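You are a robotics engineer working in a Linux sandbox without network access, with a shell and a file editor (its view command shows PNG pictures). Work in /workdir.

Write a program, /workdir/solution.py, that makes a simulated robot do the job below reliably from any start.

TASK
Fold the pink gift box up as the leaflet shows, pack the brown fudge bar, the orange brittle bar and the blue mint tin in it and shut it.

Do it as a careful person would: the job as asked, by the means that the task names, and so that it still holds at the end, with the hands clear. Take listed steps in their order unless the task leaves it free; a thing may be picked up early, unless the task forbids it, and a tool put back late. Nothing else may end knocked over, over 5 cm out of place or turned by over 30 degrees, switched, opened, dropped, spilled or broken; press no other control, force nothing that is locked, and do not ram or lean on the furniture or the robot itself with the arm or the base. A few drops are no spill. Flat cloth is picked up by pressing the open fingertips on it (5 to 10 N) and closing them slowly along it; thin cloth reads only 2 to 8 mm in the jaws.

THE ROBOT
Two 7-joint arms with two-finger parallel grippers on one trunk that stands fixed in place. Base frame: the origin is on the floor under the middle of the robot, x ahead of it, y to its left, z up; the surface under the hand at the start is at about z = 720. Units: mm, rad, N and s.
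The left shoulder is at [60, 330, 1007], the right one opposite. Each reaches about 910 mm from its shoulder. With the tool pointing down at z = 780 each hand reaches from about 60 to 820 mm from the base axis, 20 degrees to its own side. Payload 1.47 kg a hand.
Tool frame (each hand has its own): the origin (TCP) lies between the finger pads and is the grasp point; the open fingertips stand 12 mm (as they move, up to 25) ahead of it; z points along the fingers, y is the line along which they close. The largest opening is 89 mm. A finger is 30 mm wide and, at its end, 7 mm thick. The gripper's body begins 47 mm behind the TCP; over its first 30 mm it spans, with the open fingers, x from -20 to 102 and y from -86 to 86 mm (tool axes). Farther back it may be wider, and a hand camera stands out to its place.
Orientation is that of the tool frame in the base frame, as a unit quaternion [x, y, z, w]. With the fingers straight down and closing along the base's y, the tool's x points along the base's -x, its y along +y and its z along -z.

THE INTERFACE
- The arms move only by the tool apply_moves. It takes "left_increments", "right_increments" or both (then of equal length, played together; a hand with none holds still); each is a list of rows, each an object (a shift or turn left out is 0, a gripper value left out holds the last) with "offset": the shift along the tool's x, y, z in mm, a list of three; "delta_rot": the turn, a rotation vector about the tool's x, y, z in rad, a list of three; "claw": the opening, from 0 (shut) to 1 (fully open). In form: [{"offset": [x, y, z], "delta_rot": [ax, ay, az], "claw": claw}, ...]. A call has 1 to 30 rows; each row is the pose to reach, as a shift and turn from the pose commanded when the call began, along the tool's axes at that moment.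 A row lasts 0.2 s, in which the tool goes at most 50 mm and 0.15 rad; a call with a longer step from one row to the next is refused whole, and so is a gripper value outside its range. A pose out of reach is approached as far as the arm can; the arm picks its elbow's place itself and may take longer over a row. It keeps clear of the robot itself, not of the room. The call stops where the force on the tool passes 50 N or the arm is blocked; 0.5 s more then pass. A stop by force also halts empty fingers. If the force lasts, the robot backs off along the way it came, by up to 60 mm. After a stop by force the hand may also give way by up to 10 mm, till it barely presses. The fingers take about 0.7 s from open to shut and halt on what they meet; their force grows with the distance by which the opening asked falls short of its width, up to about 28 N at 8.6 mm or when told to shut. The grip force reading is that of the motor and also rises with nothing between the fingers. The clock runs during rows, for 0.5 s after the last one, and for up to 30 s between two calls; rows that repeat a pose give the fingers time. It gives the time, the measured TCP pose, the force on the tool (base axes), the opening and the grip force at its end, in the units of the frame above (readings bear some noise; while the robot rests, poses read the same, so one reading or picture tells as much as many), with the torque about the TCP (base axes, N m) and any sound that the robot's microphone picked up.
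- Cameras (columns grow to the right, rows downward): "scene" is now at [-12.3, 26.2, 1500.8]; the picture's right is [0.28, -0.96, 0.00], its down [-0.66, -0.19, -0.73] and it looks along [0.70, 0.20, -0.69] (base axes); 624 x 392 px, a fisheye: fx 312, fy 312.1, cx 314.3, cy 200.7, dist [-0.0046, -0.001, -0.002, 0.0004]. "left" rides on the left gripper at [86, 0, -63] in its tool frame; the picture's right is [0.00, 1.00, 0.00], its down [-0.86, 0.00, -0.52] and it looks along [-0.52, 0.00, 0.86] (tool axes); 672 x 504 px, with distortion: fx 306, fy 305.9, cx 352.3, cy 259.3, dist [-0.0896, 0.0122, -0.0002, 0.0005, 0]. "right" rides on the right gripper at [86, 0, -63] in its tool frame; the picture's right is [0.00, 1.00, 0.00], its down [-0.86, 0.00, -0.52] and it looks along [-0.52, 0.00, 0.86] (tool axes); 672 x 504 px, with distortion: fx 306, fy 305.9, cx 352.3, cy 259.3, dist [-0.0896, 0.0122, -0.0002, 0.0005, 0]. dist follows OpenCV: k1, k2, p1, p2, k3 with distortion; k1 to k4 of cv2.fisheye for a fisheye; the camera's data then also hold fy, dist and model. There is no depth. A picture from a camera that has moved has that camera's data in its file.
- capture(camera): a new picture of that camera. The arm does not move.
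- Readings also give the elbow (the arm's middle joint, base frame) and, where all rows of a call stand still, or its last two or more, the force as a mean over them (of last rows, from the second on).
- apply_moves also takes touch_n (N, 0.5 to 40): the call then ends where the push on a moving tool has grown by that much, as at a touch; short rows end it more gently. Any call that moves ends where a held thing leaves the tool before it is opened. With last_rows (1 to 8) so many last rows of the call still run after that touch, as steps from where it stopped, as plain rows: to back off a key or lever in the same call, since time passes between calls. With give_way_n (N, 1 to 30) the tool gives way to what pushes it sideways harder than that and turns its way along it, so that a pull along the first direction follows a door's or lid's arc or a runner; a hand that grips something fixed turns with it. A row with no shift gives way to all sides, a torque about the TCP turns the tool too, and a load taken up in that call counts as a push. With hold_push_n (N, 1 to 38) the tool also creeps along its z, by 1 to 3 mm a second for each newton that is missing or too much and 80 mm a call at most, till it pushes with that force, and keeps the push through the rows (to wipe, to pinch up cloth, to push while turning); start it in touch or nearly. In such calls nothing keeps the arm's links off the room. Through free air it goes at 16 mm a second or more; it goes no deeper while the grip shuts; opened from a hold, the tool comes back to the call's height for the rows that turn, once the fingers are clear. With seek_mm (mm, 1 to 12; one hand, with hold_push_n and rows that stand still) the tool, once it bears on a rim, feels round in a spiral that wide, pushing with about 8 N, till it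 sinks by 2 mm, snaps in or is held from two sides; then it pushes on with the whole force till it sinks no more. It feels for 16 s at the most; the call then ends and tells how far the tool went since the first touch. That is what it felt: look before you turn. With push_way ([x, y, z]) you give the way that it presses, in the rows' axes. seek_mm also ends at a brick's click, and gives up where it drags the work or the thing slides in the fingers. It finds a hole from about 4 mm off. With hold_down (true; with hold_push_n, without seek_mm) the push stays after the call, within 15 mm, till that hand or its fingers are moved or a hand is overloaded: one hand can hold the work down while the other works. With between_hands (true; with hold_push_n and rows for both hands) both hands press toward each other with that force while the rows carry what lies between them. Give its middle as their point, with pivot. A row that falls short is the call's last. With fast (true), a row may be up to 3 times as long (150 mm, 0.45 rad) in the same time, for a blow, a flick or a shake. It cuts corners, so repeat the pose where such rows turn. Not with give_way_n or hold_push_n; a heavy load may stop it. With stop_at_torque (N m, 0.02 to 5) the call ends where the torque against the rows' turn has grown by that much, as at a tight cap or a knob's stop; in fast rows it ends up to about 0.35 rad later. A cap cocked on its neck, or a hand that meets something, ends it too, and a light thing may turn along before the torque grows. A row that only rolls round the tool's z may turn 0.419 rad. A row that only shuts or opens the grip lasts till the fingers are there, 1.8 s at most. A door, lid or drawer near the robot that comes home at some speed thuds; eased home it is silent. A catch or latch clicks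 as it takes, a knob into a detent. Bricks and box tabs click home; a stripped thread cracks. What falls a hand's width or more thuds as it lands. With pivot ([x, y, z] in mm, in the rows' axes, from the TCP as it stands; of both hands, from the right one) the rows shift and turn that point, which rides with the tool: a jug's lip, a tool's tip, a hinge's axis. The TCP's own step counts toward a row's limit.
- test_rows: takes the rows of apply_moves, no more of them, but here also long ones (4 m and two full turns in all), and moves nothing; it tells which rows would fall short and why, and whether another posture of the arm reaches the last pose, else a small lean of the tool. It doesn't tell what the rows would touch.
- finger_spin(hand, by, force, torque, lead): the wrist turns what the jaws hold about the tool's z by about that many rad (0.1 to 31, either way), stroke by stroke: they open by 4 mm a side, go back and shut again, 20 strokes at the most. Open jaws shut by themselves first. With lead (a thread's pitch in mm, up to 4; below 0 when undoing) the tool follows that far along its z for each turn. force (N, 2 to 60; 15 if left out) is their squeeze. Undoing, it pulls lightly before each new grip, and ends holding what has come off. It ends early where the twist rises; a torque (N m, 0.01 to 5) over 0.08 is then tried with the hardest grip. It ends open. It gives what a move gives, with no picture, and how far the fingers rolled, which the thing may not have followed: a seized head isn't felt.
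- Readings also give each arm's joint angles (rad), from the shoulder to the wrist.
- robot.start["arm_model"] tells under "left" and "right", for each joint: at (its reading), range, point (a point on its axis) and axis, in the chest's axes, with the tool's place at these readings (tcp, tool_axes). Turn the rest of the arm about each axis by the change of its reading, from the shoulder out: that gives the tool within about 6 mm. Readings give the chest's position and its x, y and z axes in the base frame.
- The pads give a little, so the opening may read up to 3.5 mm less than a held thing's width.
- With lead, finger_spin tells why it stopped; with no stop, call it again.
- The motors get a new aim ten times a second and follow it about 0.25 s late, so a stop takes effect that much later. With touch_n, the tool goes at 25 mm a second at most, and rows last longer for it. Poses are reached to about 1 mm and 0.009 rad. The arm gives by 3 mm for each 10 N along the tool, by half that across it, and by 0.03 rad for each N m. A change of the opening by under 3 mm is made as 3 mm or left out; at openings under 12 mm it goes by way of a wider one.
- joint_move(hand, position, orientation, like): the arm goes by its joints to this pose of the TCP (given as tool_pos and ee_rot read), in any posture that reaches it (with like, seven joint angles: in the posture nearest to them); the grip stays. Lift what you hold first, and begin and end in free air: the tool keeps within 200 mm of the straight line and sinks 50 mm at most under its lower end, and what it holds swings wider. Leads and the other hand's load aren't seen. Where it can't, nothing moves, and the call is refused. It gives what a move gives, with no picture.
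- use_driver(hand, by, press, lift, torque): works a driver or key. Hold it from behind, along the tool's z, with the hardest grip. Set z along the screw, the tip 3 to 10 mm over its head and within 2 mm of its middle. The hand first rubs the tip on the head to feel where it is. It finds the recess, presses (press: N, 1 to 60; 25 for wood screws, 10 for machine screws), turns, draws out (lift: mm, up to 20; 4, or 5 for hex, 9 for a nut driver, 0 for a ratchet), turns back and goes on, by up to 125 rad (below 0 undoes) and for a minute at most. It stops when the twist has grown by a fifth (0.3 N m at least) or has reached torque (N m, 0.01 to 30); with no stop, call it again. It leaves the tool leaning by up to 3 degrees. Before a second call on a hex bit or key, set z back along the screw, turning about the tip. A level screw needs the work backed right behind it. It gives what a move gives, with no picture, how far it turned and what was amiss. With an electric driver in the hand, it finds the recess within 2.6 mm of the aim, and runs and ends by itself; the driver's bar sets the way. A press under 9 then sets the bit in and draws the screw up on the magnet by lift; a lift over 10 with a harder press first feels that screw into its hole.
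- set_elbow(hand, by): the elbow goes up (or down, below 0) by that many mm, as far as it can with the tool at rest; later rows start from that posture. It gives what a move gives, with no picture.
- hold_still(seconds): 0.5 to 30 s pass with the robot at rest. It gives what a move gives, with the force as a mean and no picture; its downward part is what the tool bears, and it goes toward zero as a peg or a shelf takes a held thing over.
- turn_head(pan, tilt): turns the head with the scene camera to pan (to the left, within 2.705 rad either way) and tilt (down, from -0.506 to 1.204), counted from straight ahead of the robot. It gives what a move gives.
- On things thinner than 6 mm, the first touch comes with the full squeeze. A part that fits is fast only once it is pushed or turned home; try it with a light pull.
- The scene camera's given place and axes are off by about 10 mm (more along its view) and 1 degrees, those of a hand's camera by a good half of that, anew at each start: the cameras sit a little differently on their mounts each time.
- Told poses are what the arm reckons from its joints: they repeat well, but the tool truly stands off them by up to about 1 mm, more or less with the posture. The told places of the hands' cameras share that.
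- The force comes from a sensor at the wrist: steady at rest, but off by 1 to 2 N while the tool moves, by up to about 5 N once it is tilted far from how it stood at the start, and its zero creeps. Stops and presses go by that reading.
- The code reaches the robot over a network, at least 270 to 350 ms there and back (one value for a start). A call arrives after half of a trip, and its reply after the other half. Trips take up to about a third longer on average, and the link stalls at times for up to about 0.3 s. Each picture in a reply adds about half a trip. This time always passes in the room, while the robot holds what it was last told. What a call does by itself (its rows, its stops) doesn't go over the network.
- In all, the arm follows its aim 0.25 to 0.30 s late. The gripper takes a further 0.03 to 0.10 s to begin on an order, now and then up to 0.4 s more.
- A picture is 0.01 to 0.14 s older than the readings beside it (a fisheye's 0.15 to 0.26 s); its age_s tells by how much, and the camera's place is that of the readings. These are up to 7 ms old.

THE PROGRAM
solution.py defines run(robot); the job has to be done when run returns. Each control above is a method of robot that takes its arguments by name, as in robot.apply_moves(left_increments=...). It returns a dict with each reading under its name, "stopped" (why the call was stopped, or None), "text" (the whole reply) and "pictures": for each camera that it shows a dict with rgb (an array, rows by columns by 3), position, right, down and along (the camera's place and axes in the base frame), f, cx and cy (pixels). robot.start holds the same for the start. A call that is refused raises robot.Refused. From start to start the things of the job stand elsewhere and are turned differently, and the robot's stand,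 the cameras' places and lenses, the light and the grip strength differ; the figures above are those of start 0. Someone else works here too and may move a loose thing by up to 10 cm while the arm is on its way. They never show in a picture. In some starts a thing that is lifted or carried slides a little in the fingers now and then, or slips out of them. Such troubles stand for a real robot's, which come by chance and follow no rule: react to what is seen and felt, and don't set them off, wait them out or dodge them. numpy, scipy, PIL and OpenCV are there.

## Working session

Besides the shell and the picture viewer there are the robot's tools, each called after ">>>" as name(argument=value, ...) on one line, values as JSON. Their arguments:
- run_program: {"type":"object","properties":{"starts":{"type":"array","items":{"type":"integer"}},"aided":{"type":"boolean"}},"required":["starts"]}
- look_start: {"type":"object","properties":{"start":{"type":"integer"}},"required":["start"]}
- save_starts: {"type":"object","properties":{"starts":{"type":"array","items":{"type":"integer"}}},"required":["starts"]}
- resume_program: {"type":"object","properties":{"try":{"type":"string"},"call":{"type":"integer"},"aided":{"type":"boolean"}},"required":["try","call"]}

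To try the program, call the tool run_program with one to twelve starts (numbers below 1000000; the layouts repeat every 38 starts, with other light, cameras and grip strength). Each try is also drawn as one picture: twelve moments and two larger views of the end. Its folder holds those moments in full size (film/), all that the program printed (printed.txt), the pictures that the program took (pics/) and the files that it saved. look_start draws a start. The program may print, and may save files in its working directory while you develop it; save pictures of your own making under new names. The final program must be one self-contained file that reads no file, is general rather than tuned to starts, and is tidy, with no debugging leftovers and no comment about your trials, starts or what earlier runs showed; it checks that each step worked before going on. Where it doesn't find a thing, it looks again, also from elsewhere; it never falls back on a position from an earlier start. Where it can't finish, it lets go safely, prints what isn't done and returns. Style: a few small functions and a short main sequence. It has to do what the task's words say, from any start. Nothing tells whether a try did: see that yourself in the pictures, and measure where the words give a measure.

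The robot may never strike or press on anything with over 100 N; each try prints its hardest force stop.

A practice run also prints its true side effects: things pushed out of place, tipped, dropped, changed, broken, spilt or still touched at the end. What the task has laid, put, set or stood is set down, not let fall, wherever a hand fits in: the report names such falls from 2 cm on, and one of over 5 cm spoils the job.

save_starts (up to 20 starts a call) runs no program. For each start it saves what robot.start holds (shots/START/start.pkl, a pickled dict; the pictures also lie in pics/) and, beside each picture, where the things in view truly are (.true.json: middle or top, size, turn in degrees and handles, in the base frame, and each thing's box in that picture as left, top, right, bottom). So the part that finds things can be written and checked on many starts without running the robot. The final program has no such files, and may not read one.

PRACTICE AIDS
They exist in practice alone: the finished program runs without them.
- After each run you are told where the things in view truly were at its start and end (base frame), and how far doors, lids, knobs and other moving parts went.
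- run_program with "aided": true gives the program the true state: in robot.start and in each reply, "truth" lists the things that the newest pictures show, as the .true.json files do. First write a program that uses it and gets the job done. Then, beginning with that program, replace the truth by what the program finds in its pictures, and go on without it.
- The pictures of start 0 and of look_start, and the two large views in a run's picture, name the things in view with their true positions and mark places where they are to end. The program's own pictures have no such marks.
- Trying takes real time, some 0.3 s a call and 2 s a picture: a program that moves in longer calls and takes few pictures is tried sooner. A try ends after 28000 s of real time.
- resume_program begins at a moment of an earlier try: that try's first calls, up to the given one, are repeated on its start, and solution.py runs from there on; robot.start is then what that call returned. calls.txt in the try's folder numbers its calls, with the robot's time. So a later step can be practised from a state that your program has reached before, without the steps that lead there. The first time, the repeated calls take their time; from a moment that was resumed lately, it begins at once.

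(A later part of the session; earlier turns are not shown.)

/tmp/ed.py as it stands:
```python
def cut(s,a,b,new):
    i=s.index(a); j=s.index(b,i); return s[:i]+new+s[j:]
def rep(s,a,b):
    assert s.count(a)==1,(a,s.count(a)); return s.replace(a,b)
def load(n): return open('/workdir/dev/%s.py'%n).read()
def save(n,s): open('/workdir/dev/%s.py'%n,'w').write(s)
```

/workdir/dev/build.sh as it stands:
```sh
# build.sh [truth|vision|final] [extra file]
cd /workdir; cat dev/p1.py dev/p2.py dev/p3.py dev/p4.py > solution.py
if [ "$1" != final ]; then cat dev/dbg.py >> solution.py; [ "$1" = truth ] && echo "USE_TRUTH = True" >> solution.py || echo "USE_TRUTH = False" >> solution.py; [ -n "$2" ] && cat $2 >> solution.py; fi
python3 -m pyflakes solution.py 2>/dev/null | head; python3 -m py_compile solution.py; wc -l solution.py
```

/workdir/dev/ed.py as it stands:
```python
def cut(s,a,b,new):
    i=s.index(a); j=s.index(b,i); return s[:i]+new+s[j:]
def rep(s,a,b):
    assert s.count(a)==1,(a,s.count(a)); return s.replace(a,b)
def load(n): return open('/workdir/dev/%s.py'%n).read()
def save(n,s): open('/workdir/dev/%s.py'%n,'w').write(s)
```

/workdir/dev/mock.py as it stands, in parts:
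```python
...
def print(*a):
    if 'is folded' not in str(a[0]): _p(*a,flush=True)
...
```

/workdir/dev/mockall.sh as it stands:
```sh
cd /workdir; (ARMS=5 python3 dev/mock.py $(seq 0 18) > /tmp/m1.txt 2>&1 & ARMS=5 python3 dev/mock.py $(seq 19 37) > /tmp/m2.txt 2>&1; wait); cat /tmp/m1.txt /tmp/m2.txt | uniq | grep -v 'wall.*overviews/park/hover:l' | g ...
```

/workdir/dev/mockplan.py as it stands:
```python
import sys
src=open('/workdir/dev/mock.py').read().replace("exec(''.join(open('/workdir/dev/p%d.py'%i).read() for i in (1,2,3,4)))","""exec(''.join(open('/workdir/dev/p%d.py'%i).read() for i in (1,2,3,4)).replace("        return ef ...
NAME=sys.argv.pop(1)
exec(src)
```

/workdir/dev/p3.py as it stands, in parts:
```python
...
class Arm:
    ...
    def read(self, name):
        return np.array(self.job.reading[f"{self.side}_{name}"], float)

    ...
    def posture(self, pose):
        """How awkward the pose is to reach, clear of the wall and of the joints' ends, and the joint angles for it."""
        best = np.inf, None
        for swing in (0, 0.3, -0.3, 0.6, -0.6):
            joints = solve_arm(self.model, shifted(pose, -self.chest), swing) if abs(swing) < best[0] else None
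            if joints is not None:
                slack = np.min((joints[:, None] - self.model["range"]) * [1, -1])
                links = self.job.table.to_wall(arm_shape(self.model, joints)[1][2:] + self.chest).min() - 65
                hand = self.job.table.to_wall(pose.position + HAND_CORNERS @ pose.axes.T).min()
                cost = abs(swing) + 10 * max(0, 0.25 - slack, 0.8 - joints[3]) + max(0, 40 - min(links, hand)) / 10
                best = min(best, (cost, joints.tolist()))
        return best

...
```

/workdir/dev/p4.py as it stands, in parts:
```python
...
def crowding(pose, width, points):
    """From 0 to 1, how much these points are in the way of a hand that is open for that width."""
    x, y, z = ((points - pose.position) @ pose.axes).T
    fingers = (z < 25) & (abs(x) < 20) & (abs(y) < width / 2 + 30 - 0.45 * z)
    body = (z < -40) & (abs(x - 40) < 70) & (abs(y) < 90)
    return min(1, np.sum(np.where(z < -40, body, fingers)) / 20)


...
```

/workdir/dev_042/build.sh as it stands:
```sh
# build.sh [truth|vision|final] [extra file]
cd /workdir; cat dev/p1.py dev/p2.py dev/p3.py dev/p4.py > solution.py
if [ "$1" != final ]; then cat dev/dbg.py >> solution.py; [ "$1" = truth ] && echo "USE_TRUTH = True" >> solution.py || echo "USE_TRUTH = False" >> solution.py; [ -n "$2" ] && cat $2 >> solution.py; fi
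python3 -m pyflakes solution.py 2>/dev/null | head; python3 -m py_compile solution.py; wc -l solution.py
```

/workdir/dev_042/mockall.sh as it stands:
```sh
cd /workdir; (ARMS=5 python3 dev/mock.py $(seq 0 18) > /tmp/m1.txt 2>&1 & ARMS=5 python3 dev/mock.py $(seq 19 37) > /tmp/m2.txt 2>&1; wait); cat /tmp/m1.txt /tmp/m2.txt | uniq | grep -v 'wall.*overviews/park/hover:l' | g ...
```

```bash
cd /workdir && cat dev/mock.py; cat dev/res.py
```

```text
import pickle,json,time,sys,traceback,os
exec(''.join(open('/workdir/dev/p%d.py'%i).read() for i in (1,2,3,4)))
np.set_printoptions(precision=1,suppress=True,linewidth=200)
def caps(m,q,chest,w):
    t,P,A=arm_shape(m,q); P=P+chest; p=t.position+chest; T=lambda *a:p+t.axes@np.array(a,float)
    fa=P[4]+A[4]*250*np.sign((P[3]-P[4])@A[4])
    segs=[(P[0],P[2],55),(P[3],fa,48),(fa,P[4],45),(P[4],P[6],45),(P[6]-t.axes[:,2]*110,T(0,0,-120),42),(T(0,-30-w/3,-70),T(0,30+w/3,-70),24),(T(30,0,-75),T(85,0,-68),22),(T(0,0,-40),T(0,0,10),15)]
    return np.vstack([np.c_[np.linspace(a,b,8),np.full(8,r)] for a,b,r in segs])
class Mock:
    class Refused(Exception): pass
    def __init__(s,n):
        st=pickle.load(open(f'/workdir/shots/{n}/start.pkl','rb')); s.start=st; s.T={}
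        for c in ('scene','left','right'):
            for t in json.load(open(f'/workdir/shots/{n}/pics/000_{c}.true.json'))['things']: s.T[t['name']]=t
        s.m={h:{k:np.array(v) for k,v in st['arm_model'][h].items()} for h in ('left','right')}
        s.q={h:np.array(st[h+'_joint angles']) for h in s.m}; s.w={h:89. for h in s.m}; s.chest=np.array(st['chest position']); s.t=0; s.log={}; s.table=None; s.pics=0
    def pose(s,h): return shifted(arm_shape(s.m[h],s.q[h])[0],s.chest)
    def reply(s,stopped=None):
        r=dict(stopped=stopped,text='',clock=s.t); s.t+=0.9
        for h in s.m:
            p=s.pose(h); r.update({h+'_tool_pos':p.position,h+'_ee_rot':Rotation.from_matrix(p.axes).as_quat(),h+'_ft_force':np.zeros(3),h+'_width':s.w[h]+1 if s.w[h] else 9.5,h+'_finger_force':6})
        return r
    def check(s,h):
        st=[f.name for f in traceback.extract_stack()]; i=st.index('run'); tag=st[i+1]; where='/'.join(x for x in st[i+2:-3] if x not in('achieve','<lambda>'))+':'+h[0]
        a,b=(caps(s.m[k],s.q[k],s.chest,s.w[k]) for k in s.m)
        d=(np.linalg.norm(a[:,None,:3]-b[:,:3],axis=2)-a[:,3:]-b[:,3]).min(); c=np.vstack([a[8:],b[8:]])
        for k,v in (('arms',d),('wall',(s.table.to_wall(c[:,:3])-c[:,3]).min()),('lim',100*np.min((s.q[h][:,None]-s.m[h]['range'])*[1,-1]))):
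            if v<s.log.get((tag,k),(1e9,))[0]: s.log[tag,k]=(v,where)
    def joint_move(s,hand,position,orientation,like):
        q0=s.q[hand]; z=min(s.pose(hand).position[2],position[2]); lo=1e9
        for t in np.linspace(0,1,14)[1:]: s.q[hand]=q0+t*(np.array(like)-q0); s.check(hand); lo=min(lo,s.pose(hand).position[2])
        if lo<z-22 and lo<830: print('   sink %.0f to %.0f'%(z-lo,lo),[f.name for f in traceback.extract_stack()][-6:-3])
        s.t+=1.5+np.abs(like-q0).max(); return s.reply()
    def apply_moves(s,touch_n=None,**kw):
        h='left' if 'left_increments' in kw else 'right'; rows=kw[h+'_increments']; p0=s.pose(h); json.dumps(kw); assert len(rows)<=30
        for k,r in enumerate(rows):
            g=Pose(p0.position+p0.axes@r['offset']-s.chest,p0.axes@Rotation.from_rotvec(r['delta_rot']).as_matrix()); s.t+=0.2
            if 'claw' in r: s.w[h]=89*r['claw']; assert 0<=r['claw']<=1
            for _ in range(12):
                t,P,A=arm_shape(s.m[h],s.q[h]); e=np.r_[(g.position-t.position)/300,t.axes@rotation_between(t,g)]
                if np.linalg.norm(e)<1e-4: break
                J=np.c_[np.cross(A,t.position-P)/300,A].T; s.q[h]=s.q[h]+J.T@np.linalg.solve(J@J.T+1e-5*np.eye(6),e)
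            else: print('   SHORT',[f.name for f in traceback.extract_stack()][-7:-3])
            if k%3==0 or k==len(rows)-1: s.check(h)
            p=s.pose(h)
            if touch_n and (p.position+p.axes@[0,0,tip_length(s.w[h])])[2]-15*abs(p.axes[2,0])<720.5: return s.reply('touch')
        return s.reply()
    def hold_still(s,seconds): s.t+=seconds; return s.reply()
    def turn_head(s,**k): return s.reply()
def main(n):
    global find_box,check_box,look_inside,spread_bars,find_sweets,see_sweet,see_box,shove_blank,carry,fit_box,is_shown,work_place
    R=Mock(n); t=R.T['pink gift box']; S=dict(box=Box(*t['centre'][:2],t['yaw'])); ev=[]
    sw={k:Sweet(k,np.r_[R.T[x]['centre'][:2],720.],R.T[x]['yaw']) for k,x in zip(SWEETS,('brown fudge bar','orange brittle bar','blue mint tin'))}
    def look(job,*c): R.pics+=len(c) or 3; return []
    Job.look=look; fit_box=lambda v,b,*a,**k:b
    def find_box(job): R.table=job.table; next(job.overviews()); job.box=S['box']
    find_sweets=lambda job,names,ov:(next(ov),[sw[k] for k in names])[1]; check_box=lambda job,*c:job.look(*c); is_shown=lambda *a:True; see_sweet=lambda job,arm,s:s
    def see_box(job,stand,folds=()):
        stand(job); job.look()
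        for f in folds: job.box=job.box.changed(angles=f)
    def look_inside(job): see_box(job,stand_over); return {k:v for k,v in sw.items() if v.middle[2]>721}
    def spread_bars(job,arm):
        O['spread_bars'](job,arm)
        for k,x in zip(SWEETS,(-50,50)): sw[k]=sw[k]._replace(middle=job.box.to_base((x,5,3)))
    def shove_blank(job,sh): O['shove_blank'](job,sh); b=S['box']=sh.boxes[-1]; ev.append('%s%s%.0f(%.1f)'%(sh.arm.side[0],'D' if len(sh.poses)==2 else 'S',np.linalg.norm(b.origin-job.box.origin) if len(sh.poses)==2 else b.yaw-job.box.yaw,sh.cost))
    def carry(job,s,goal,cams,*a): 
        p=plan_carry(job,s,goal,cams); ev.append('%s:%s%d'%(p[0].side[0],s.name[0],round(np.degrees(np.arcsin(p[1][0].axes[2,0]))))+('>%d,%d'%tuple(goal[:2]) if len(cams)>2 else '')); r=O['carry'](job,s,goal,cams,*a); sw[s.name]=Sweet(s.name,goal,azimuth(p[1][-1].axes[:,0])); return r
    t0=time.time(); run(R); b=S['box']
    print(n,'%d,%d,%d'%(*t['centre'][:2],t['yaw']),'-> %d,%d,%d'%(*b.origin[:2],wrap(b.yaw)),*ev,'t=%d pics=%d'%(R.t,R.pics))
    for (tag,k),(v,w) in R.log.items():
        if v<LIM[k]: print('     ',tag,k,round(v),w)
O=dict(spread_bars=spread_bars,shove_blank=shove_blank,carry=carry); LIM=dict(arms=float(os.environ.get('ARMS',30)),wall=15,lim=8)
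_p=print
def print(*a):
    if 'is folded' not in str(a[0]): _p(*a,flush=True)
for n in map(int,sys.argv[1:]): main(n)
def r_init(job, robot):
    f = open('/workdir/runs/%s/looks.pkl' % RUN, 'rb'); L = []
    while f.peek(1): L.append(pickle.load(f))
    l = ([l for l in L if l['t'] >= robot.start['clock'] - 0.01] or L[-1:])[0]
    job.robot, job.reading = robot, {**l['reading'], **robot.start}
    p = L[0]['pics']['scene']
    class R: start = {**job.reading, 'pictures': {'scene': {**p, 'rgb': cv2.imdecode(p['rgb'], 1)}}}
    O_init(job, R); job.robot = robot
    job.table = Table(View('scene', R.start['pictures']['scene'], np.zeros(6)))
    job.cameras, job.box = l['mounts'], Box(*l['box']); JOB.append(job)
    for a in job.arms: a.width = None
    TRUE.update(l['truth']); note_truth(robot.start)
    if TRUE: job.look(); job.box = true_box()
Job.__init__ = r_init
def say(job, *a):
    job.look('left', 'right'); t = true_box(); builtins.print('%4.0f' % job.reading['clock'], *a, t.origin[:2], t.yaw, brief(t), flush=True)
def tell(arm, *a):
    p = arm.measured(); builtins.print('%4.0f' % arm.job.reading['clock'], *a, arm.job.box.to_box(p.position + p.axes @ [0, 0, tip_length(arm.read('width'))]), 'F', arm.force() @ arm.job.box.axes, 'w%.1f/%.0f' % (arm.read('width'), arm.read('finger_force')), flush=True)
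def only(*steps):
    STEPS.clear(); STEPS.update({s.__name__: s for s in steps})
Run 039: SHUT WORKS (dev/t1.py ridge/roll/tuck) with flap rest <=62 (82 fails). End state 87/94/85. Creases have +-10deg friction band. backup's last points hit flap with hand (keep lower).
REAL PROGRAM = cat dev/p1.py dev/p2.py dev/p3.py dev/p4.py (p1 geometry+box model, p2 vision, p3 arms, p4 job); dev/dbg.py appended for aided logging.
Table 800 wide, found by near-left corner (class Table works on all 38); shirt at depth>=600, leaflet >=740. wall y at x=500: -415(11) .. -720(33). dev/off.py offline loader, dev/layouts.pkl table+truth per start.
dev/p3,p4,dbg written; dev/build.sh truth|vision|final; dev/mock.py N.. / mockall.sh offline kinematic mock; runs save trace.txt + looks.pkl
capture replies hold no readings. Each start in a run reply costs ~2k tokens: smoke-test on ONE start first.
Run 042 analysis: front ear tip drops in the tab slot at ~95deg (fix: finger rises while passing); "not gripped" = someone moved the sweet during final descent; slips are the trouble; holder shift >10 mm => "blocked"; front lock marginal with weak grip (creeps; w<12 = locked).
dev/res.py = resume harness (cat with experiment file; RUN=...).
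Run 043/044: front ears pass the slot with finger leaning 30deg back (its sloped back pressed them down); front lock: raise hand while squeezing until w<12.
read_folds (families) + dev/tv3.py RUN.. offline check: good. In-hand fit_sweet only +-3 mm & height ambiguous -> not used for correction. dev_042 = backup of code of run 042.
```

```bash
cd /workdir && python3 - <<'E'
exec(open('dev/ed.py').read())
s=load('p3')
s=rep(s,"""                cost = abs(swing) + 10 * max(0, 0.25 - slack, 0.8 - joints[3]) + max(0, 40 - min(links, hand)) / 10
""","""                strain = max(0, 0.25 - slack, 0.8 - joints[3], abs(joints[4]) - 1.3, 0.25 - joints[5])
                cost = abs(swing) + 10 * strain + max(0, 40 - min(links, hand)) / 10
""")
save('p3',s)
E
time bash dev/mockall.sh
```

```text
4 653,-289,169 -> 530,-20,-180 l:f0>380,150 r:b0>330,-110 rS11(-0.2) rD170(-0.2) rD131(-0.0) l:f0 r:b0 r:m20 t=977 pics=101
      pack_sweets lim -12 pack_next/carry/carry/pick_up/lower/move:r
11 546,-45,-70 -> 536,12,0 r:b0>430,-260 rS50(0.0) rS20(-0.2) rD170(0.3) l:f0 r:b0 r:m-20 t=949 pics=98
      pack_sweets wall 8 pack_next/carry/carry/pick_up/hover:r
14 628,-44,-10 -> 530,20,0 l:f0>330,110 rS10(-0.2) lD134(-0.0) l:f0 r:b0 r:m20 t=920 pics=95
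      pack_sweets lim -12 pack_next/carry/carry/pick_up/lower/move:l
15 565,-152,175 -> 533,-20,175 r:f0>330,-90 rD135(-0.0) r:f0 r:b0 r:m0 t=905 pics=92
      pack_sweets lim 2 pack_next/carry/carry/pick_up/lower/move:r
18 589,-183,-63 -> 530,-20,-180 rS-50(-0.1) rS-50(0.3) lS-17(-0.0) rD156(-0.0) r:f0 r:b0 r:m20 t=947 pics=98
   sink 25 to 795 ['carry', 'carry', 'bring']
32 626,-96,-176 -> 527,-20,-176 r:f0>330,-120 rD125(-0.0) r:f0 r:b0 r:m20 t=908 pics=92
      pack_sweets lim -2 pack_next/carry/carry/pick_up/lower/move:r
24 647,259,26 -> 520,80,5 l:f0>340,300 r:b0>650,-110 lS-21(-0.4) lD170(-0.2) lD65(-0.1) l:f0 r:b-20 l:m35 t=976 pics=101
33 532,-515,-37 -> 487,-99,173 r:f0>310,-550 r:b0>710,-200 r:m20>830,-330 rS-50(-0.3) rD170(-0.4) rS-50(-0.4) rS-50(-0.5) rD170(-0.2) rD51(-0.1) r:f-20 r:b0 r:m20 t=1113 pics=113
real	1m29.963s
user	2m53.067s
sys	0m1.721s
```

```bash
cd /workdir && python3 dev/mockplan.py b 4 | head -20; python3 - <<'E'
import pickle,numpy as np
st=pickle.load(open('/workdir/shots/4/start.pkl','rb'))
print(np.array(st['arm_model']['right']['range']))
E
```

```text
left 0 3.9 0.0 [-91.5  18.9 129.4] [200.  90.   0.] -150.0 [0. 0. 0.] [ 1.   0.5  0.   2.1  0.   0.6 -1.6]
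left 20 3.7 0.0 [ 88.5 108.9 129.4] [200.  90.   0.] -150.0 [0. 0. 0.] [ 1.1  0.5  0.   2.  -0.5  0.7  2.1]
left -20 3.2 0.0 [-91.5  18.9 129.4] [200.  90.   0.] -150.0 [0. 0. 0.] [ 1.1  0.5  0.   2.  -0.5  0.7 -1. ]
left 35 6.3 0.0 [ 88.5 108.9 129.4] [200.  90.   0.] -150.0 [0. 0. 0.] [ 1.3  0.6  0.   1.9 -0.8  0.9  2.4]
right 0 0.7 0.0 [170.8 112.8  54.7] [200.  90.   0.] -150.0 [0.7 0.  0. ] [ 0.   0.1  0.6  2.7 -0.2  0.3 -2.8]
right 20 2.2 0.0 [170.8 112.8  54.7] [200.  90.   0.] -150.0 [1.1 0.  0. ] [ 0.   0.4  0.6  2.3 -0.2  0.9 -2.9]
right -20 2.2 3.0 [-9.2 22.8 54.7] [200.  90.   0.] -150.0 [0. 0. 0.] [0.7 0.3 0.  2.3 0.1 0.8 0.1]
right 35 2.0 0.2 [170.8 112.8  54.7] [200.  90.   0.] -150.0 [0.8 0.  0. ] [ 0.1  0.6  0.6  2.1 -0.2  1.2 -2.8]
left 0 3.9 0.0 [-91.5  18.9 129.4] [200.  90.   0.] -150.0 [0. 0. 0.] [ 1.   0.5  0.   2.1  0.   0.6 -1.6]
left 20 3.7 0.0 [ 88.5 108.9 129.4] [200.  90.   0.] -150.0 [0. 0. 0.] [ 1.1  0.5  0.   2.  -0.5  0.7  2.1]
left -20 3.2 0.0 [-91.5  18.9 129.4] [200.  90.   0.] -150.0 [0. 0. 0.] [ 1.1  0.5  0.   2.  -0.5  0.7 -1. ]
left 35 6.3 0.0 [ 88.5 108.9 129.4] [200.  90.   0.] -150.0 [0. 0. 0.] [ 1.3  0.6  0.   1.9 -0.8  0.9  2.4]
right 0 0.7 0.0 [170.8 112.8  54.7] [200.  90.   0.] -150.0 [0.7 0.  0. ] [ 0.   0.1  0.6  2.7 -0.2  0.3 -2.8]
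right 20 2.2 0.0 [170.8 112.8  54.7] [200.  90.   0.] -150.0 [1.1 0.  0. ] [ 0.   0.4  0.6  2.3 -0.2  0.9 -2.9]
right -20 2.2 3.0 [-9.2 22.8 54.7] [200.  90.   0.] -150.0 [0. 0. 0.] [0.7 0.3 0.  2.3 0.1 0.8 0.1]
right 35 2.0 0.2 [170.8 112.8  54.7] [200.  90.   0.] -150.0 [0.8 0.  0. ] [ 0.1  0.6  0.6  2.1 -0.2  1.2 -2.8]
4 653,-289,169 -> 530,-20,-180 l:f0>380,150 r:b0>330,-110 rS11(-0.2) rD170(-0.2) rD131(-0.0) l:f0 r:b0 r:m20 t=977 pics=101
      fold_ears arms 14 sweep_ears/drive/move:r
      fold_front arms 8 fold/roll_front/drive/drive/move:l
      pack_sweets lim -12 pack_next/carry/carry/pick_up/lower/move:r
[[-3.05433  3.05433]
 [-2.02458  2.05949]
 [-3.05433  3.05433]
 [-0.05236  3.15905]
 [-3.05433  3.05433]
 [-1.65806  3.10669]
 [-3.05433  3.05433]]
```

```bash
cd /workdir && python3 - <<'E'
exec(open('dev/ed.py').read())
s=load('p4')
s=rep(s,"""    body = (z < -40) & (abs(x - 40) < 70) & (abs(y) < 90)
""","""    body = (abs(x) < 45) & (abs(y) < 90) | (abs(x - 55) < 55) & (abs(y) < 35)
""")
save('p4',s)
E
time bash dev/mockall.sh
```

```text
11 546,-45,-70 -> 536,12,0 r:b0>430,-260 rS50(0.0) rS20(-0.2) rD170(0.3) l:f0 r:b0 r:m-20 t=949 pics=98
      pack_sweets wall 8 pack_next/carry/carry/pick_up/hover:r
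18 589,-183,-63 -> 530,-20,-180 rS-50(-0.1) rS-50(0.3) lS-17(-0.0) rD156(-0.0) r:f0 r:b0 r:m20 t=944 pics=98
   sink 25 to 795 ['carry', 'carry', 'bring']
24 647,259,26 -> 520,80,5 l:f0>340,300 r:b0>650,-110 lS-21(-0.4) lD170(-0.2) lD65(-0.1) l:f0 r:b-20 l:m35 t=972 pics=101
33 532,-515,-37 -> 487,-99,173 r:f0>310,-550 r:b0>710,-200 r:m20>830,-330 rS-50(-0.3) rD170(-0.4) rS-50(-0.4) rS-50(-0.5) rD170(-0.2) rD51(-0.1) r:f-20 r:b0 r:m20 t=1113 pics=113
real	1m30.339s
user	2m54.057s
sys	0m1.539s
```

```bash
cd /workdir && bash dev/build.sh vision
```

```text
1564 solution.py
```

>>> run_program(starts=[2,25], aided=true)

```text
start 2: the program ran to its end; ended at 864 s after 390 calls; force stops 0; side effects: none; picture: runs/045_start2/film.png
truly, at the start (base frame, mm): pink gift box middle [508.0, -210.0, 721.0], turned -53.0 degrees; brown fudge bar middle [355.0, 10.0, 728.0], turned -108.0 degrees; pink gift box inside top [510.0, -209.0, 723.0], turned -53.0 degrees; orange brittle bar middle [309.0, -195.0, 728.0], turned 133.0 degrees; blue mint tin middle [717.0, -335.0, 728.0], turned 149.0 degrees; pink gift box left back ear middle [509.0, -84.0, 721.0], turned to 0.0 degrees (shut 90.0, open 0.0); pink gift box left lid wing middle [574.0, -48.0, 721.0], turned to 0.0 degrees (shut 90.0, open 0.0); pink gift box left side middle [448.0, -129.0, 721.0], turned to -0.0 degrees (shut 90.0, open 0.0); pink gift box lid middle [627.0, -122.0, 721.0], turned to 0.0 degrees (shut 90.0, open 0.0); pink gift box back wall middle [570.0, -165.0, 721.0], turned to 0.0 degrees (shut 90.0, open 0.0); pink gift box lid flap middle [680.0, -83.0, 721.0], turned to 0.0 degrees (shut 90.0, open 0.0); pink gift box inner wall middle [411.0, -282.0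, 721.0], turned to 0.0 degrees (shut 90.0, open 0.0); pink gift box left front ear middle [386.0, -175.0, 721.0], turned to -0.0 degrees (shut 90.0, open 0.0); pink gift box wall top middle [429.0, -269.0, 721.0], turned to -0.0 degrees (shut 90.0, open 0.0); pink gift box front wall middle [447.0, -255.0, 721.0], turned to -0.0 degrees (shut 90.0, open 0.0); pink gift box right front ear middle [506.0, -337.0, 721.0], turned to -0.0 degrees (shut 90.0, open 0.0)
truly, at the end (base frame, mm): pink gift box middle [543.0, 30.0, 722.0], turned -3.0 degrees; brown fudge bar middle [290.0, 120.0, 728.0], turned -30.0 degrees; pink gift box inside top [544.0, 31.0, 723.0], turned -3.0 degrees; orange brittle bar middle [329.0, 241.0, 728.0], turned -30.0 degrees; blue mint tin middle [717.0, -335.0, 728.0], turned 149.0 degrees; pink gift box left lid wing middle [461.0, 184.0, 722.0], turned to 0.2 degrees (shut 90.0, open 0.0); pink gift box lid flap middle [555.0, 243.0, 722.0], turned to 0.1 degrees (shut 90.0, open 0.0); pink gift box left back ear middle [488.0, 87.0, 741.0], turned to 86.6 degrees (shut 90.0, open 0.0); pink gift box lid middle [551.0, 177.0, 721.0], turned to 0.0 degrees (shut 90.0, open 0.0); pink gift box left side middle [462.0, 34.0, 741.0], turned to 90.8 degrees (shut 90.0, open 0.0); pink gift box back wall middle [548.0, 106.0, 722.0], turned to -0.0 degrees (shut 90.0, open 0.0); pink gift box right lid wing middle [626.0, 175.0, 735.0], turned to 100.4 degrees (shut 90.0, open 0.0); pink gift box wall top middle [541.0, -24.0, 761.0], turned to 80.7 degrees (shut 90.0, open 0.0); pink gift box right back ear middle [605.0, 81.0, 741.0], turned to 86.9 degrees (shut 90.0, open 0.0); pink gift box front wall middle [540.0, -27.0, 741.0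], turned to 89.3 degrees (shut 90.0, open 0.0); pink gift box inner wall middle [541.0, -20.0, 742.0], turned to 98.1 degrees (shut 90.0, open 0.0)
truly, parts that move: pink gift box left back ear turns from 90 (shut) to 0 (open) degrees: 0 at the start, -73.9 to 155.4 on the way, 86.6 at the end; pink gift box left lid wing turns from 90 (shut) to 0 (open) degrees: 0 at the start, 0 to 0.2 on the way, 0.2 at the end; pink gift box left side turns from 90 (shut) to 0 (open) degrees: -0 at the start, -0 to 159 on the way, 90.8 at the end; pink gift box lid turns from 90 (shut) to 0 (open) degrees: 0 at the start, 0 to 0.2 on the way, 0 at the end; pink gift box back wall turns from 90 (shut) to 0 (open) degrees: 0 at the start, -0.3 to 0 on the way, -0 at the end; pink gift box lid flap turns from 90 (shut) to 0 (open) degrees: 0 at the start, 0 to 0.1 on the way, 0.1 at the end; pink gift box inner wall turns from 90 (shut) to 0 (open) degrees: 0 at the start, 0 to 108.8 on the way, 98.1 at the end; pink gift box left front ear turns from 90 (shut) to 0 (open) degrees: -0 at the start, -74 to 153.5 on the way, 89.5 at the end
Trying again to fold the near wing in: stopped in row 4 (right hand): the arm was blocked; the commanded pose is now the measured one
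Trying again to fold the near wing in: stopped in row 4 (right hand): the arm was blocked; the commanded pose is now the measured one
Trying again to fold the near wing in: stopped in row 4 (right hand): the arm was blocked; the commanded pose is now the measured one
Trying again to fold the near wing in: stopped in row 4 (right hand): the arm was blocked; the commanded pose is now the measured one
Stopped: could not fold the near wing in. Not done: fold the wings and the flap in; raise the back wall and the lid; pack the sweets; shut the box.
 862 END front=89 top=81 inner=98 ns=91 nfe=90 nbe=87 fs=91 fw=100 ffe=90 fbe=87 [257  77   0]63 [225 200   0]63 [-193 -355    0]-87

start 25: the program ran to its end; ended at 1197 s after 568 calls; force stops 0; side effects: none; picture: runs/045_start25/film.png
truly, at the start (base frame, mm): pink gift box middle [506.0, -73.0, 721.0], turned 39.0 degrees; brown fudge bar middle [315.0, -75.0, 728.0], turned -168.0 degrees; pink gift box inside top [505.0, -71.0, 723.0], turned 39.0 degrees; orange brittle bar middle [456.0, -262.0, 728.0], turned -98.0 degrees; blue mint tin middle [830.0, -199.0, 728.0], turned -49.0 degrees; pink gift box left front ear middle [476.0, -196.0, 721.0], turned to -0.0 degrees (shut 90.0, open 0.0); pink gift box lid middle [413.0, 42.0, 721.0], turned to 0.0 degrees (shut 90.0, open 0.0); pink gift box left side middle [427.0, -136.0, 721.0], turned to -0.0 degrees (shut 90.0, open 0.0); pink gift box lid flap middle [371.0, 93.0, 721.0], turned to 0.0 degrees (shut 90.0, open 0.0); pink gift box left lid wing middle [341.0, -14.0, 721.0], turned to 0.0 degrees (shut 90.0, open 0.0); pink gift box back wall middle [458.0, -13.0, 721.0], turned to 0.0 degrees (shut 90.0, open 0.0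); pink gift box inner wall middle [583.0, -167.0, 721.0], turned to 0.0 degrees (shut 90.0, open 0.0); pink gift box wall top middle [568.0, -150.0, 721.0], turned to -0.0 degrees (shut 90.0, open 0.0); pink gift box right lid wing middle [482.0, 101.0, 721.0], turned to 0.0 degrees (shut 90.0, open 0.0); pink gift box left back ear middle [380.0, -77.0, 721.0], turned to 0.0 degrees (shut 90.0, open 0.0); pink gift box front wall middle [554.0, -132.0, 721.0], turned to -0.0 degrees (shut 90.0, open 0.0)
truly, at the end (base frame, mm): pink gift box inside top [550.0, 7.0, 723.0], turned 2.0 degrees; pink gift box wall top middle [552.0, -48.0, 761.0], turned to 80.8 degrees (shut 90.0, open 0.0); pink gift box back wall middle [548.0, 63.0, 741.0], turned to 86.9 degrees (shut 90.0, open 0.0); pink gift box front wall middle [552.0, -52.0, 741.0], turned to 89.3 degrees (shut 90.0, open 0.0); pink gift box left lid wing middle [474.0, 8.0, 745.0], turned to 93.5 degrees (shut 90.0, open 0.0); pink gift box inner wall middle [552.0, -45.0, 742.0], turned to 98.1 degrees (shut 90.0, open 0.0); pink gift box lid flap middle [552.0, -40.0, 743.0], turned to 85.1 degrees (shut 90.0, open 0.0); pink gift box left side middle [469.0, 3.0, 741.0], turned to 91.1 degrees (shut 90.0, open 0.0); pink gift box lid middle [550.0, 12.0, 759.0], turned to 94.2 degrees (shut 90.0, open 0.0)
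truly, parts that move: pink gift box left front ear turns from 90 (shut) to 0 (open) degrees: -0 at the start, -73.1 to 156.5 on the way, 89.5 at the end; pink gift box lid turns from 90 (shut) to 0 (open) degrees: 0 at the start, 0 to 94.2 on the way, 94.2 at the end; pink gift box left side turns from 90 (shut) to 0 (open) degrees: -0 at the start, -0 to 158.7 on the way, 91.1 at the end; pink gift box lid flap turns from 90 (shut) to 0 (open) degrees: 0 at the start, 0 to 109.4 on the way, 85.1 at the end; pink gift box left lid wing turns from 90 (shut) to 0 (open) degrees: 0 at the start, 0 to 158.2 on the way, 93.5 at the end; pink gift box back wall turns from 90 (shut) to 0 (open) degrees: 0 at the start, -0.2 to 91 on the way, 86.9 at the end; pink gift box inner wall turns from 90 (shut) to 0 (open) degrees: 0 at the start, 0 to 107.3 on the way, 98.1 at the end; pink gift box wall top turns from 90 (shut) to 0 (open) degrees: -0 at the start, -0 to 98.5 on the way, 80.8 at the end
Trying again to fold the near wing in: stopped in row 4 (right hand): the arm was blocked; the commanded pose is now the measured one
Trying again to fold the near wing in: stopped in row 4 (right hand): the arm was blocked; the commanded pose is now the measured one
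Trying again to fold the near wing in: stopped in row 4 (right hand): the arm was blocked; the commanded pose is now the measured one
Trying again to pack the fudge bar: the fingers have no room beside the fudge bar
Trying again to pack the fudge bar: the fingers have no room beside the fudge bar
Trying again to pack the fudge bar: the fingers have no room beside the fudge bar
The box is folded, packed and shut.
1196 END front=89 top=81 inner=98 back=87 lid=94 flap=85 ns=91 nw=94 nfe=90 nbe=89 fs=91 fw=100 ffe=90 fbe=89 [-51   5   3]-1 [47  6  3]1 [-4  4  3]88
```

```bash
cd /workdir; cut -c1-210 runs/045_start25/log.txt | tail -60
```

```text
 136 drag left to [530.6  10. ] 721
 160 blank [535.  -1.] 1.0 err [-1.4 -0.4] 0.1
 160 sweets f[ 0. -1.] b[2. 1.] m[ 7. -4.]
 191 survey [535.  -1.] 1.0 err [0.  0.8] -0.3
     mounts [-2.8  7.   3.7 -0.4  0.1 -0.4] [ 2.8  2.5  9.1 -0.4 -0.1 -0.5] [-2.9  3.6 -3.9  0.   0.5 -0.4]
 263 fold_sides [535.   0.] 2.0 err [-0.1  0.9] -0.5 seen fs=95 ffe=-43 fbe=-44 | true fs=95 ffe=-44 fbe=-44
 338 fold_sides [536.   1.] 1.0 err [-0.3  0.8] 0.4 seen ns=93 nfe=-41 nbe=-41 | true ns=94 nfe=-41 nbe=-41 fs=95 ffe=-44 fbe=-44
 393 fold_ears [536.   1.] 2.0 err [-0.4  0.7] -0.6 seen nbe=88 fbe=87 | true ns=90 nfe=-41 nbe=86 fs=90 ffe=-44 fbe=85
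 448 fold_ears [537.   0.] 2.0 err [-0.   1.5] -0.6 seen nfe=82 ffe=80 | true ns=86 nfe=82 nbe=86 fs=88 ffe=80 fbe=85
 536 fold_front [539.  -2.] 2.0 err [-0.2  1.9] -0.4 seen front=84 top=77 inner=95 | true front=89 top=79 inner=100 ns=91 nfe=90 nbe=86 fs=91 ffe=90 fbe=85
 598 fold_lid_edges [541.   0.] 2.0 err [-0.3  1.3] -0.4 seen fw=100 | true front=89 top=81 inner=98 ns=91 nfe=90 nbe=86 fs=91 fw=100 ffe=90 fbe=85
 622   holding/relieve/push r [-37.3 134.8   2.9] F[ 1.  -0.6  1.6] w0.0/21 stopped in row 4 (right hand): the arm was blocked; the commanded pose is now the measured one 
 634 fold_lid_edges [543.   2.] 2.0 err [-0.8  1.3] -0.4 seen nw=0 | true front=89 top=81 inner=98 ns=91 nfe=90 nbe=86 fs=91 fw=100 ffe=90 fbe=85
Trying again to fold the near wing in: stopped in row 4 (right hand): the arm was blocked; the commanded pose is now the measured one
 658   holding/relieve/push r [-37.2 134.8   2.8] F[ 0.3 -0.6  2.2] w0.0/21 stopped in row 4 (right hand): the arm was blocked; the commanded pose is now the measured one 
 670 fold_lid_edges [546.   3.] 2.0 err [-0.1  2. ] -0.4 seen nw=-0 | true front=89 top=81 inner=98 ns=91 nfe=90 nbe=86 fs=91 fw=100 ffe=90 fbe=85
Trying again to fold the near wing in: stopped in row 4 (right hand): the arm was blocked; the commanded pose is now the measured one
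 694   holding/relieve/push r [-38.  135.1   2.9] F[ 0.8 -1.1  2. ] w0.0/21 stopped in row 4 (right hand): the arm was blocked; the commanded pose is now the measured one 
 707 fold_lid_edges [548.   5.] 1.0 err [-0.7  1.9] 0.4 seen nw=-0 | true front=89 top=81 inner=98 ns=91 nfe=90 nbe=86 fs=91 fw=100 ffe=90 fbe=85
Trying again to fold the near wing in: stopped in row 4 (right hand): the arm was blocked; the commanded pose is now the measured one
 776 fold_lid_edges [550.   7.] 1.0 err [-0.7  2. ] 0.3 seen nw=93 | true front=89 top=81 inner=98 ns=91 nw=94 nfe=90 nbe=86 fs=91 fw=100 ffe=90 fbe=85
 827 fold_lid_edges [552.   9.] 2.0 err [-0.4  1.4] -0.5 seen flap=56 | true front=89 top=81 inner=98 flap=55 ns=91 nw=94 nfe=90 nbe=86 fs=91 fw=100 ffe=90 fbe=85
 881 raise_lid [553.   9.] 2.0 err [-0.2  1.5] -0.4 seen back=31 lid=25 | true front=89 top=81 inner=98 back=30 lid=25 flap=56 ns=91 nw=94 nfe=90 nbe=86 fs=91 fw=100 ffe=90 fbe=85
 892 look_inside [553.   9.] 2.0 err [-0.2  0.6] -0.4
 892 inside
 897 sweets f[-1.  2.]
 905 see fudge bar right [ 308. -151.  720.] err [-1.  1.  0.] 0.0
 911 see fudge bar right [ 308. -151.  720.] err [0. 2. 0.] 0.0
 919 inhand fudge bar [ 0.3  0.3 -3.9]
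 933 look_inside [553.   9.] 2.0 err [-0.1  0.7] -0.4
 933 inside f[-40.   4.]1 t[-39.   5.   3.]
 938 sweets b[-1.  0.]
 946 see brittle bar right [ 447. -290.  720.] err [0. 1. 0.] 0.0
 952 see brittle bar right [ 447. -290.  720.] err [1. 1. 0.] 0.0
 961 inhand brittle bar [ 1.1 -0.8 -3.7]
 974 look_inside [553.   9.] 2.0 err [-0.1  0.9] -0.4
 974 inside f[-40.   4.]1 t[-39.   5.   3.] b[36.  5.]-1 t[37.  5.  3.]
 991 look_inside [552.   9.] 2.0 err [0.  0.6] -0.4
 991 inside f[-50.   4.]1 t[-50.   4.   3.] b[46.  5.]1 t[47.  5.  3.]
 997 sweets m[2. 0.]
1004 see mint tin right [ 830. -199.  720.] err [0. 0. 0.] 0.0
1010 see mint tin right [ 830. -199.  720.] err [-1.  0.  0.] 0.0
1018 inhand mint tin [-1.   0.1  0.5]
1034 look_inside [552.   9.] 2.0 err [0.  0.5] -0.4
1034 inside f[46.  5.]1 t[-50.   4.   3.] b[46.  5.]1 t[47.  5.  3.] m[-3.  4.]88 t[-3.  4.  3.]
1046 see fudge bar left [602.  15. 723.] err [-97.2  -2.1   0. ] 2.0
Trying again to pack the fudge bar: the fingers have no room beside the fudge bar
1066 look_inside [553.   9.] 1.0 err [0.2 0.6] 0.5
1066 inside f[46.  5.]1 t[-50.   5.   3.] b[46.  5.]1 t[47.  4.  3.] m[-3.  4.]88 t[-3.  4.  3.]
1077 see fudge bar left [603.  15. 723.] err [-96.3  -2.9   0. ] 2.0
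Trying again to pack the fudge bar: the fingers have no room beside the fudge bar
1097 look_inside [553.   9.] 1.0 err [0.1 0.4] 0.6
1097 inside f[46.  5.]1 t[-50.   5.   3.] b[46.  5.]1 t[47.  4.  3.] m[-3.  4.]88 t[-3.  4.  3.]
1109 see fudge bar left [603.  15. 723.] err [-96.3  -2.1   0. ] 2.0
Trying again to pack the fudge bar: the fingers have no room beside the fudge bar
1129 look_inside [553.   9.] 1.0 err [0.2 0.4] 0.6
1129 inside f[-49.   4.]-1 t[-50.   5.   3.] b[47.  5.]1 t[47.  4.  3.] m[-3.  4.]88 t[-3.  4.  3.]
1189 shut_box [550.   5.] 2.0 err [-0.4  0.7] -0.3 seen back=85 lid=94 flap=85 | true front=89 top=81 inner=98 back=87 lid=94 flap=85 ns=91 nw=94 nfe=90 nbe=89 fs=91 fw=100 ffe=90 fbe=89
The box is folded, packed and shut.
1196 END front=89 top=81 inner=98 back=87 lid=94 flap=85 ns=91 nw=94 nfe=90 nbe=89 fs=91 fw=100 ffe=90 fbe=89 [-51   5   3]-1 [47  6  3]1 [-4  4  3]88
```

```bash
cd /workdir && grep -B7 -m2 'blocked' runs/045_start2/trace.txt | cut -c1-200; echo; grep -B5 'blocked' runs/045_start25/trace.txt | cut -c1-200 | head -14
```

```text
 711   see_box/stand_back/hover l [ -0.6 135.4 139.9] F[-0.1  0.   0.2] w0.0/18   q[ 0.3  0.2 -0.   2.   0.   0.9  1.8] z[-0.1 -0.4 -0.8]
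 719   crease/pinned/hover l [117.8 158.2  89.7] F[0.5 0.1 0.3] w0.0/18   q[ 0.2 -0.1  0.2  2.6  0.   0.7 -2.8] z[ 0.  -0.4 -0.6]
 723   crease/pinned/hover r [-35.4 133.1  85.9] F[-0.5 -0.1 -0.2] w0.0/18   q[ 0.7  0.8 -0.   1.4  0.5  0.7 -1.2] z[-0.7  1.4 -0.4]
 727   press/descend/glide r [-35.3 132.8   9.3] F[-0.1  0.1  1.1] w0.0/18   q[ 0.7  0.9  0.   1.4  0.5  0.6 -1.3] z[-0.2  1.3 -0.6]
 729   holding/press/touch r [-35.1 132.9   0.5] F[-0.  -0.5 -0.5] w0.0/17 touch  q[ 0.7  0.9  0.   1.4  0.5  0.6 -1.3] z[-0.1  1.4  0.5]
 731   holding/press/push r [-37.2 134.9  -0.3] F[ 8.3 -7.1 22.6] w0.0/18   q[ 0.7  0.9  0.   1.4  0.5  0.6 -1.3] z[-0.1  1.4  0.5]
 732   holding/relieve/push r [-37.8 135.5  -0.4] F[ 2.3 -4.2 32.2] w0.0/17   q[ 0.7  0.9  0.1  1.4  0.6  0.5 -1.3] z[-0.1  1.4  0.5]
 734   holding/relieve/push r [-37.4 134.9   0.6] F[ 0.9 -0.5  1.5] w0.0/18 stopped in row 4 (right hand): the arm was blocked; the commanded pose is now the measured one  q[ 0.7  0.9  0.1  1.4  0.6  
--
 747   see_box/stand_back/hover l [ -0.2 135.4 139.7] F[-0.1 -0.1 -0.3] w0.0/19   q[ 0.3  0.2 -0.   2.   0.   0.9  1.8] z[-0.5 -0.3 -0.3]
 755   crease/pinned/hover l [117.7 157.9  90.1] F[-0.3  0.1  0. ] w0.0/18   q[ 0.3 -0.1  0.1  2.5  0.   0.7 -2.8] z[-0.4 -0.4 -0.6]
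 760   crease/pinned/hover r [-35.3 132.9  85.4] F[-0.1 -0.1 -0.1] w0.0/18   q[ 0.7  0.8 -0.   1.4  0.5  0.7 -1.2] z[-0.3  1.4 -0.2]
 763   press/descend/glide r [-34.5 133.6   9.5] F[-0.1  0.2 -0.1] w0.0/19   q[ 0.7  0.9  0.   1.4  0.6  0.6 -1.3] z[-0.2  1.3 -0.3]
 765   holding/press/touch r [-35.6 132.7   0.6] F[-0.2  0.1  0.5] w0.0/17 touch  q[ 0.7  0.9  0.   1.4  0.6  0.6 -1.3] z[-0.1  1.5 -0.4]
 767   holding/press/push r [-37.7 135.    0. ] F[ 7.5 -7.5 21.9] w0.0/17   q[ 0.7  0.9  0.   1.4  0.6  0.6 -1.3] z[-0.1  1.5 -0.4]
 768   holding/relieve/push r [-37.9 135.   -0.1] F[ 2.4 -4.1 32.5] w0.0/17   q[ 0.7  0.9  0.   1.4  0.6  0.5 -1.3] z[-0.1  1.5 -0.4]
 770   holding/relieve/push r [-37.5 134.9   0.5] F[ 0.3 -0.4  1.6] w0.0/19 stopped in row 4 (right hand): the arm was blocked; the commanded pose is now the measured one  q[ 0.7  0.9  0.1  1.4  0.6  

 611   crease/pinned/hover r [-35.9 132.7  85.9] F[-0.3  0.4  0.2] w0.0/21   q[ 0.7  0.7  0.   1.5  0.5  0.7 -1.3] z[ 0.3 -0.3 -0.7]
 615   press/descend/glide r [-34.5 133.1   9.7] F[ 0.4 -0.3  0. ] w0.0/21   q[ 0.6  0.9  0.1  1.4  0.5  0.6 -1.3] z[ 0.6  0.1 -0.5]
 617   holding/press/touch r [-34.4 133.2   2.8] F[ 0.2 -0.2  0.1] w0.0/22 touch  q[ 0.6  0.9  0.1  1.4  0.5  0.6 -1.4] z[ 0.2 -0.2 -0.5]
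 618   holding/press/push r [-37.5 135.3   2. ] F[ 7.3 -5.  21.7] w0.0/22   q[ 0.6  0.9  0.1  1.4  0.5  0.6 -1.4] z[ 0.2 -0.2 -0.5]
 620   holding/relieve/push r [-37.5 135.3   1.9] F[ 3.4 -3.5 32.5] w0.0/22   q[ 0.6  0.9  0.1  1.5  0.6  0.6 -1.4] z[ 0.2 -0.2 -0.5]
 622   holding/relieve/push r [-37.3 134.8   2.9] F[ 1.  -0.6  1.6] w0.0/21 stopped in row 4 (right hand): the arm was blocked; the commanded pose is now the measured one  q[ 0.6  0.9  0.1  1.5  0.6  
--
 647   crease/pinned/hover r [-35.3 132.8  86.3] F[-0.4 -0.  -0.5] w0.0/21   q[ 0.7  0.8 -0.   1.4  0.5  0.8 -1.3] z[-0.3 -0.1 -0.3]
 651   press/descend/glide r [-35.  132.4   8.7] F[0.2 0.2 0. ] w0.0/21   q[ 0.6  0.9  0.   1.4  0.6  0.6 -1.4] z[ 0.1 -0.1 -0.8]
 653   holding/press/touch r [-34.8 133.4   2.8] F[-0.1 -0.3  0.4] w0.0/22 touch  q[ 0.6  0.9  0.1  1.4  0.6  0.6 -1.4] z[-0.1  0.1 -0.8]
 654   holding/press/push r [-37.3 135.5   2.3] F[ 6.1 -4.6 21.7] w0.0/22   q[ 0.6  0.9  0.1  1.4  0.5  0.6 -1.4] z[-0.1  0.1 -0.8]
 656   holding/relieve/push r [-37.3 135.6   2.1] F[ 2.5 -3.7 32.5] w0.0/22   q[ 0.6  0.9  0.1  1.4  0.6  0.6 -1.4] z[-0.1  0.1 -0.8]
 658   holding/relieve/push r [-37.2 134.8   2.8] F[ 0.3 -0.6  2.2] w0.0/21 stopped in row 4 (right hand): the arm was blocked; the commanded pose is now the measured one  q[ 0.6  0.9  0.1  1.5  0.6  
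--
```

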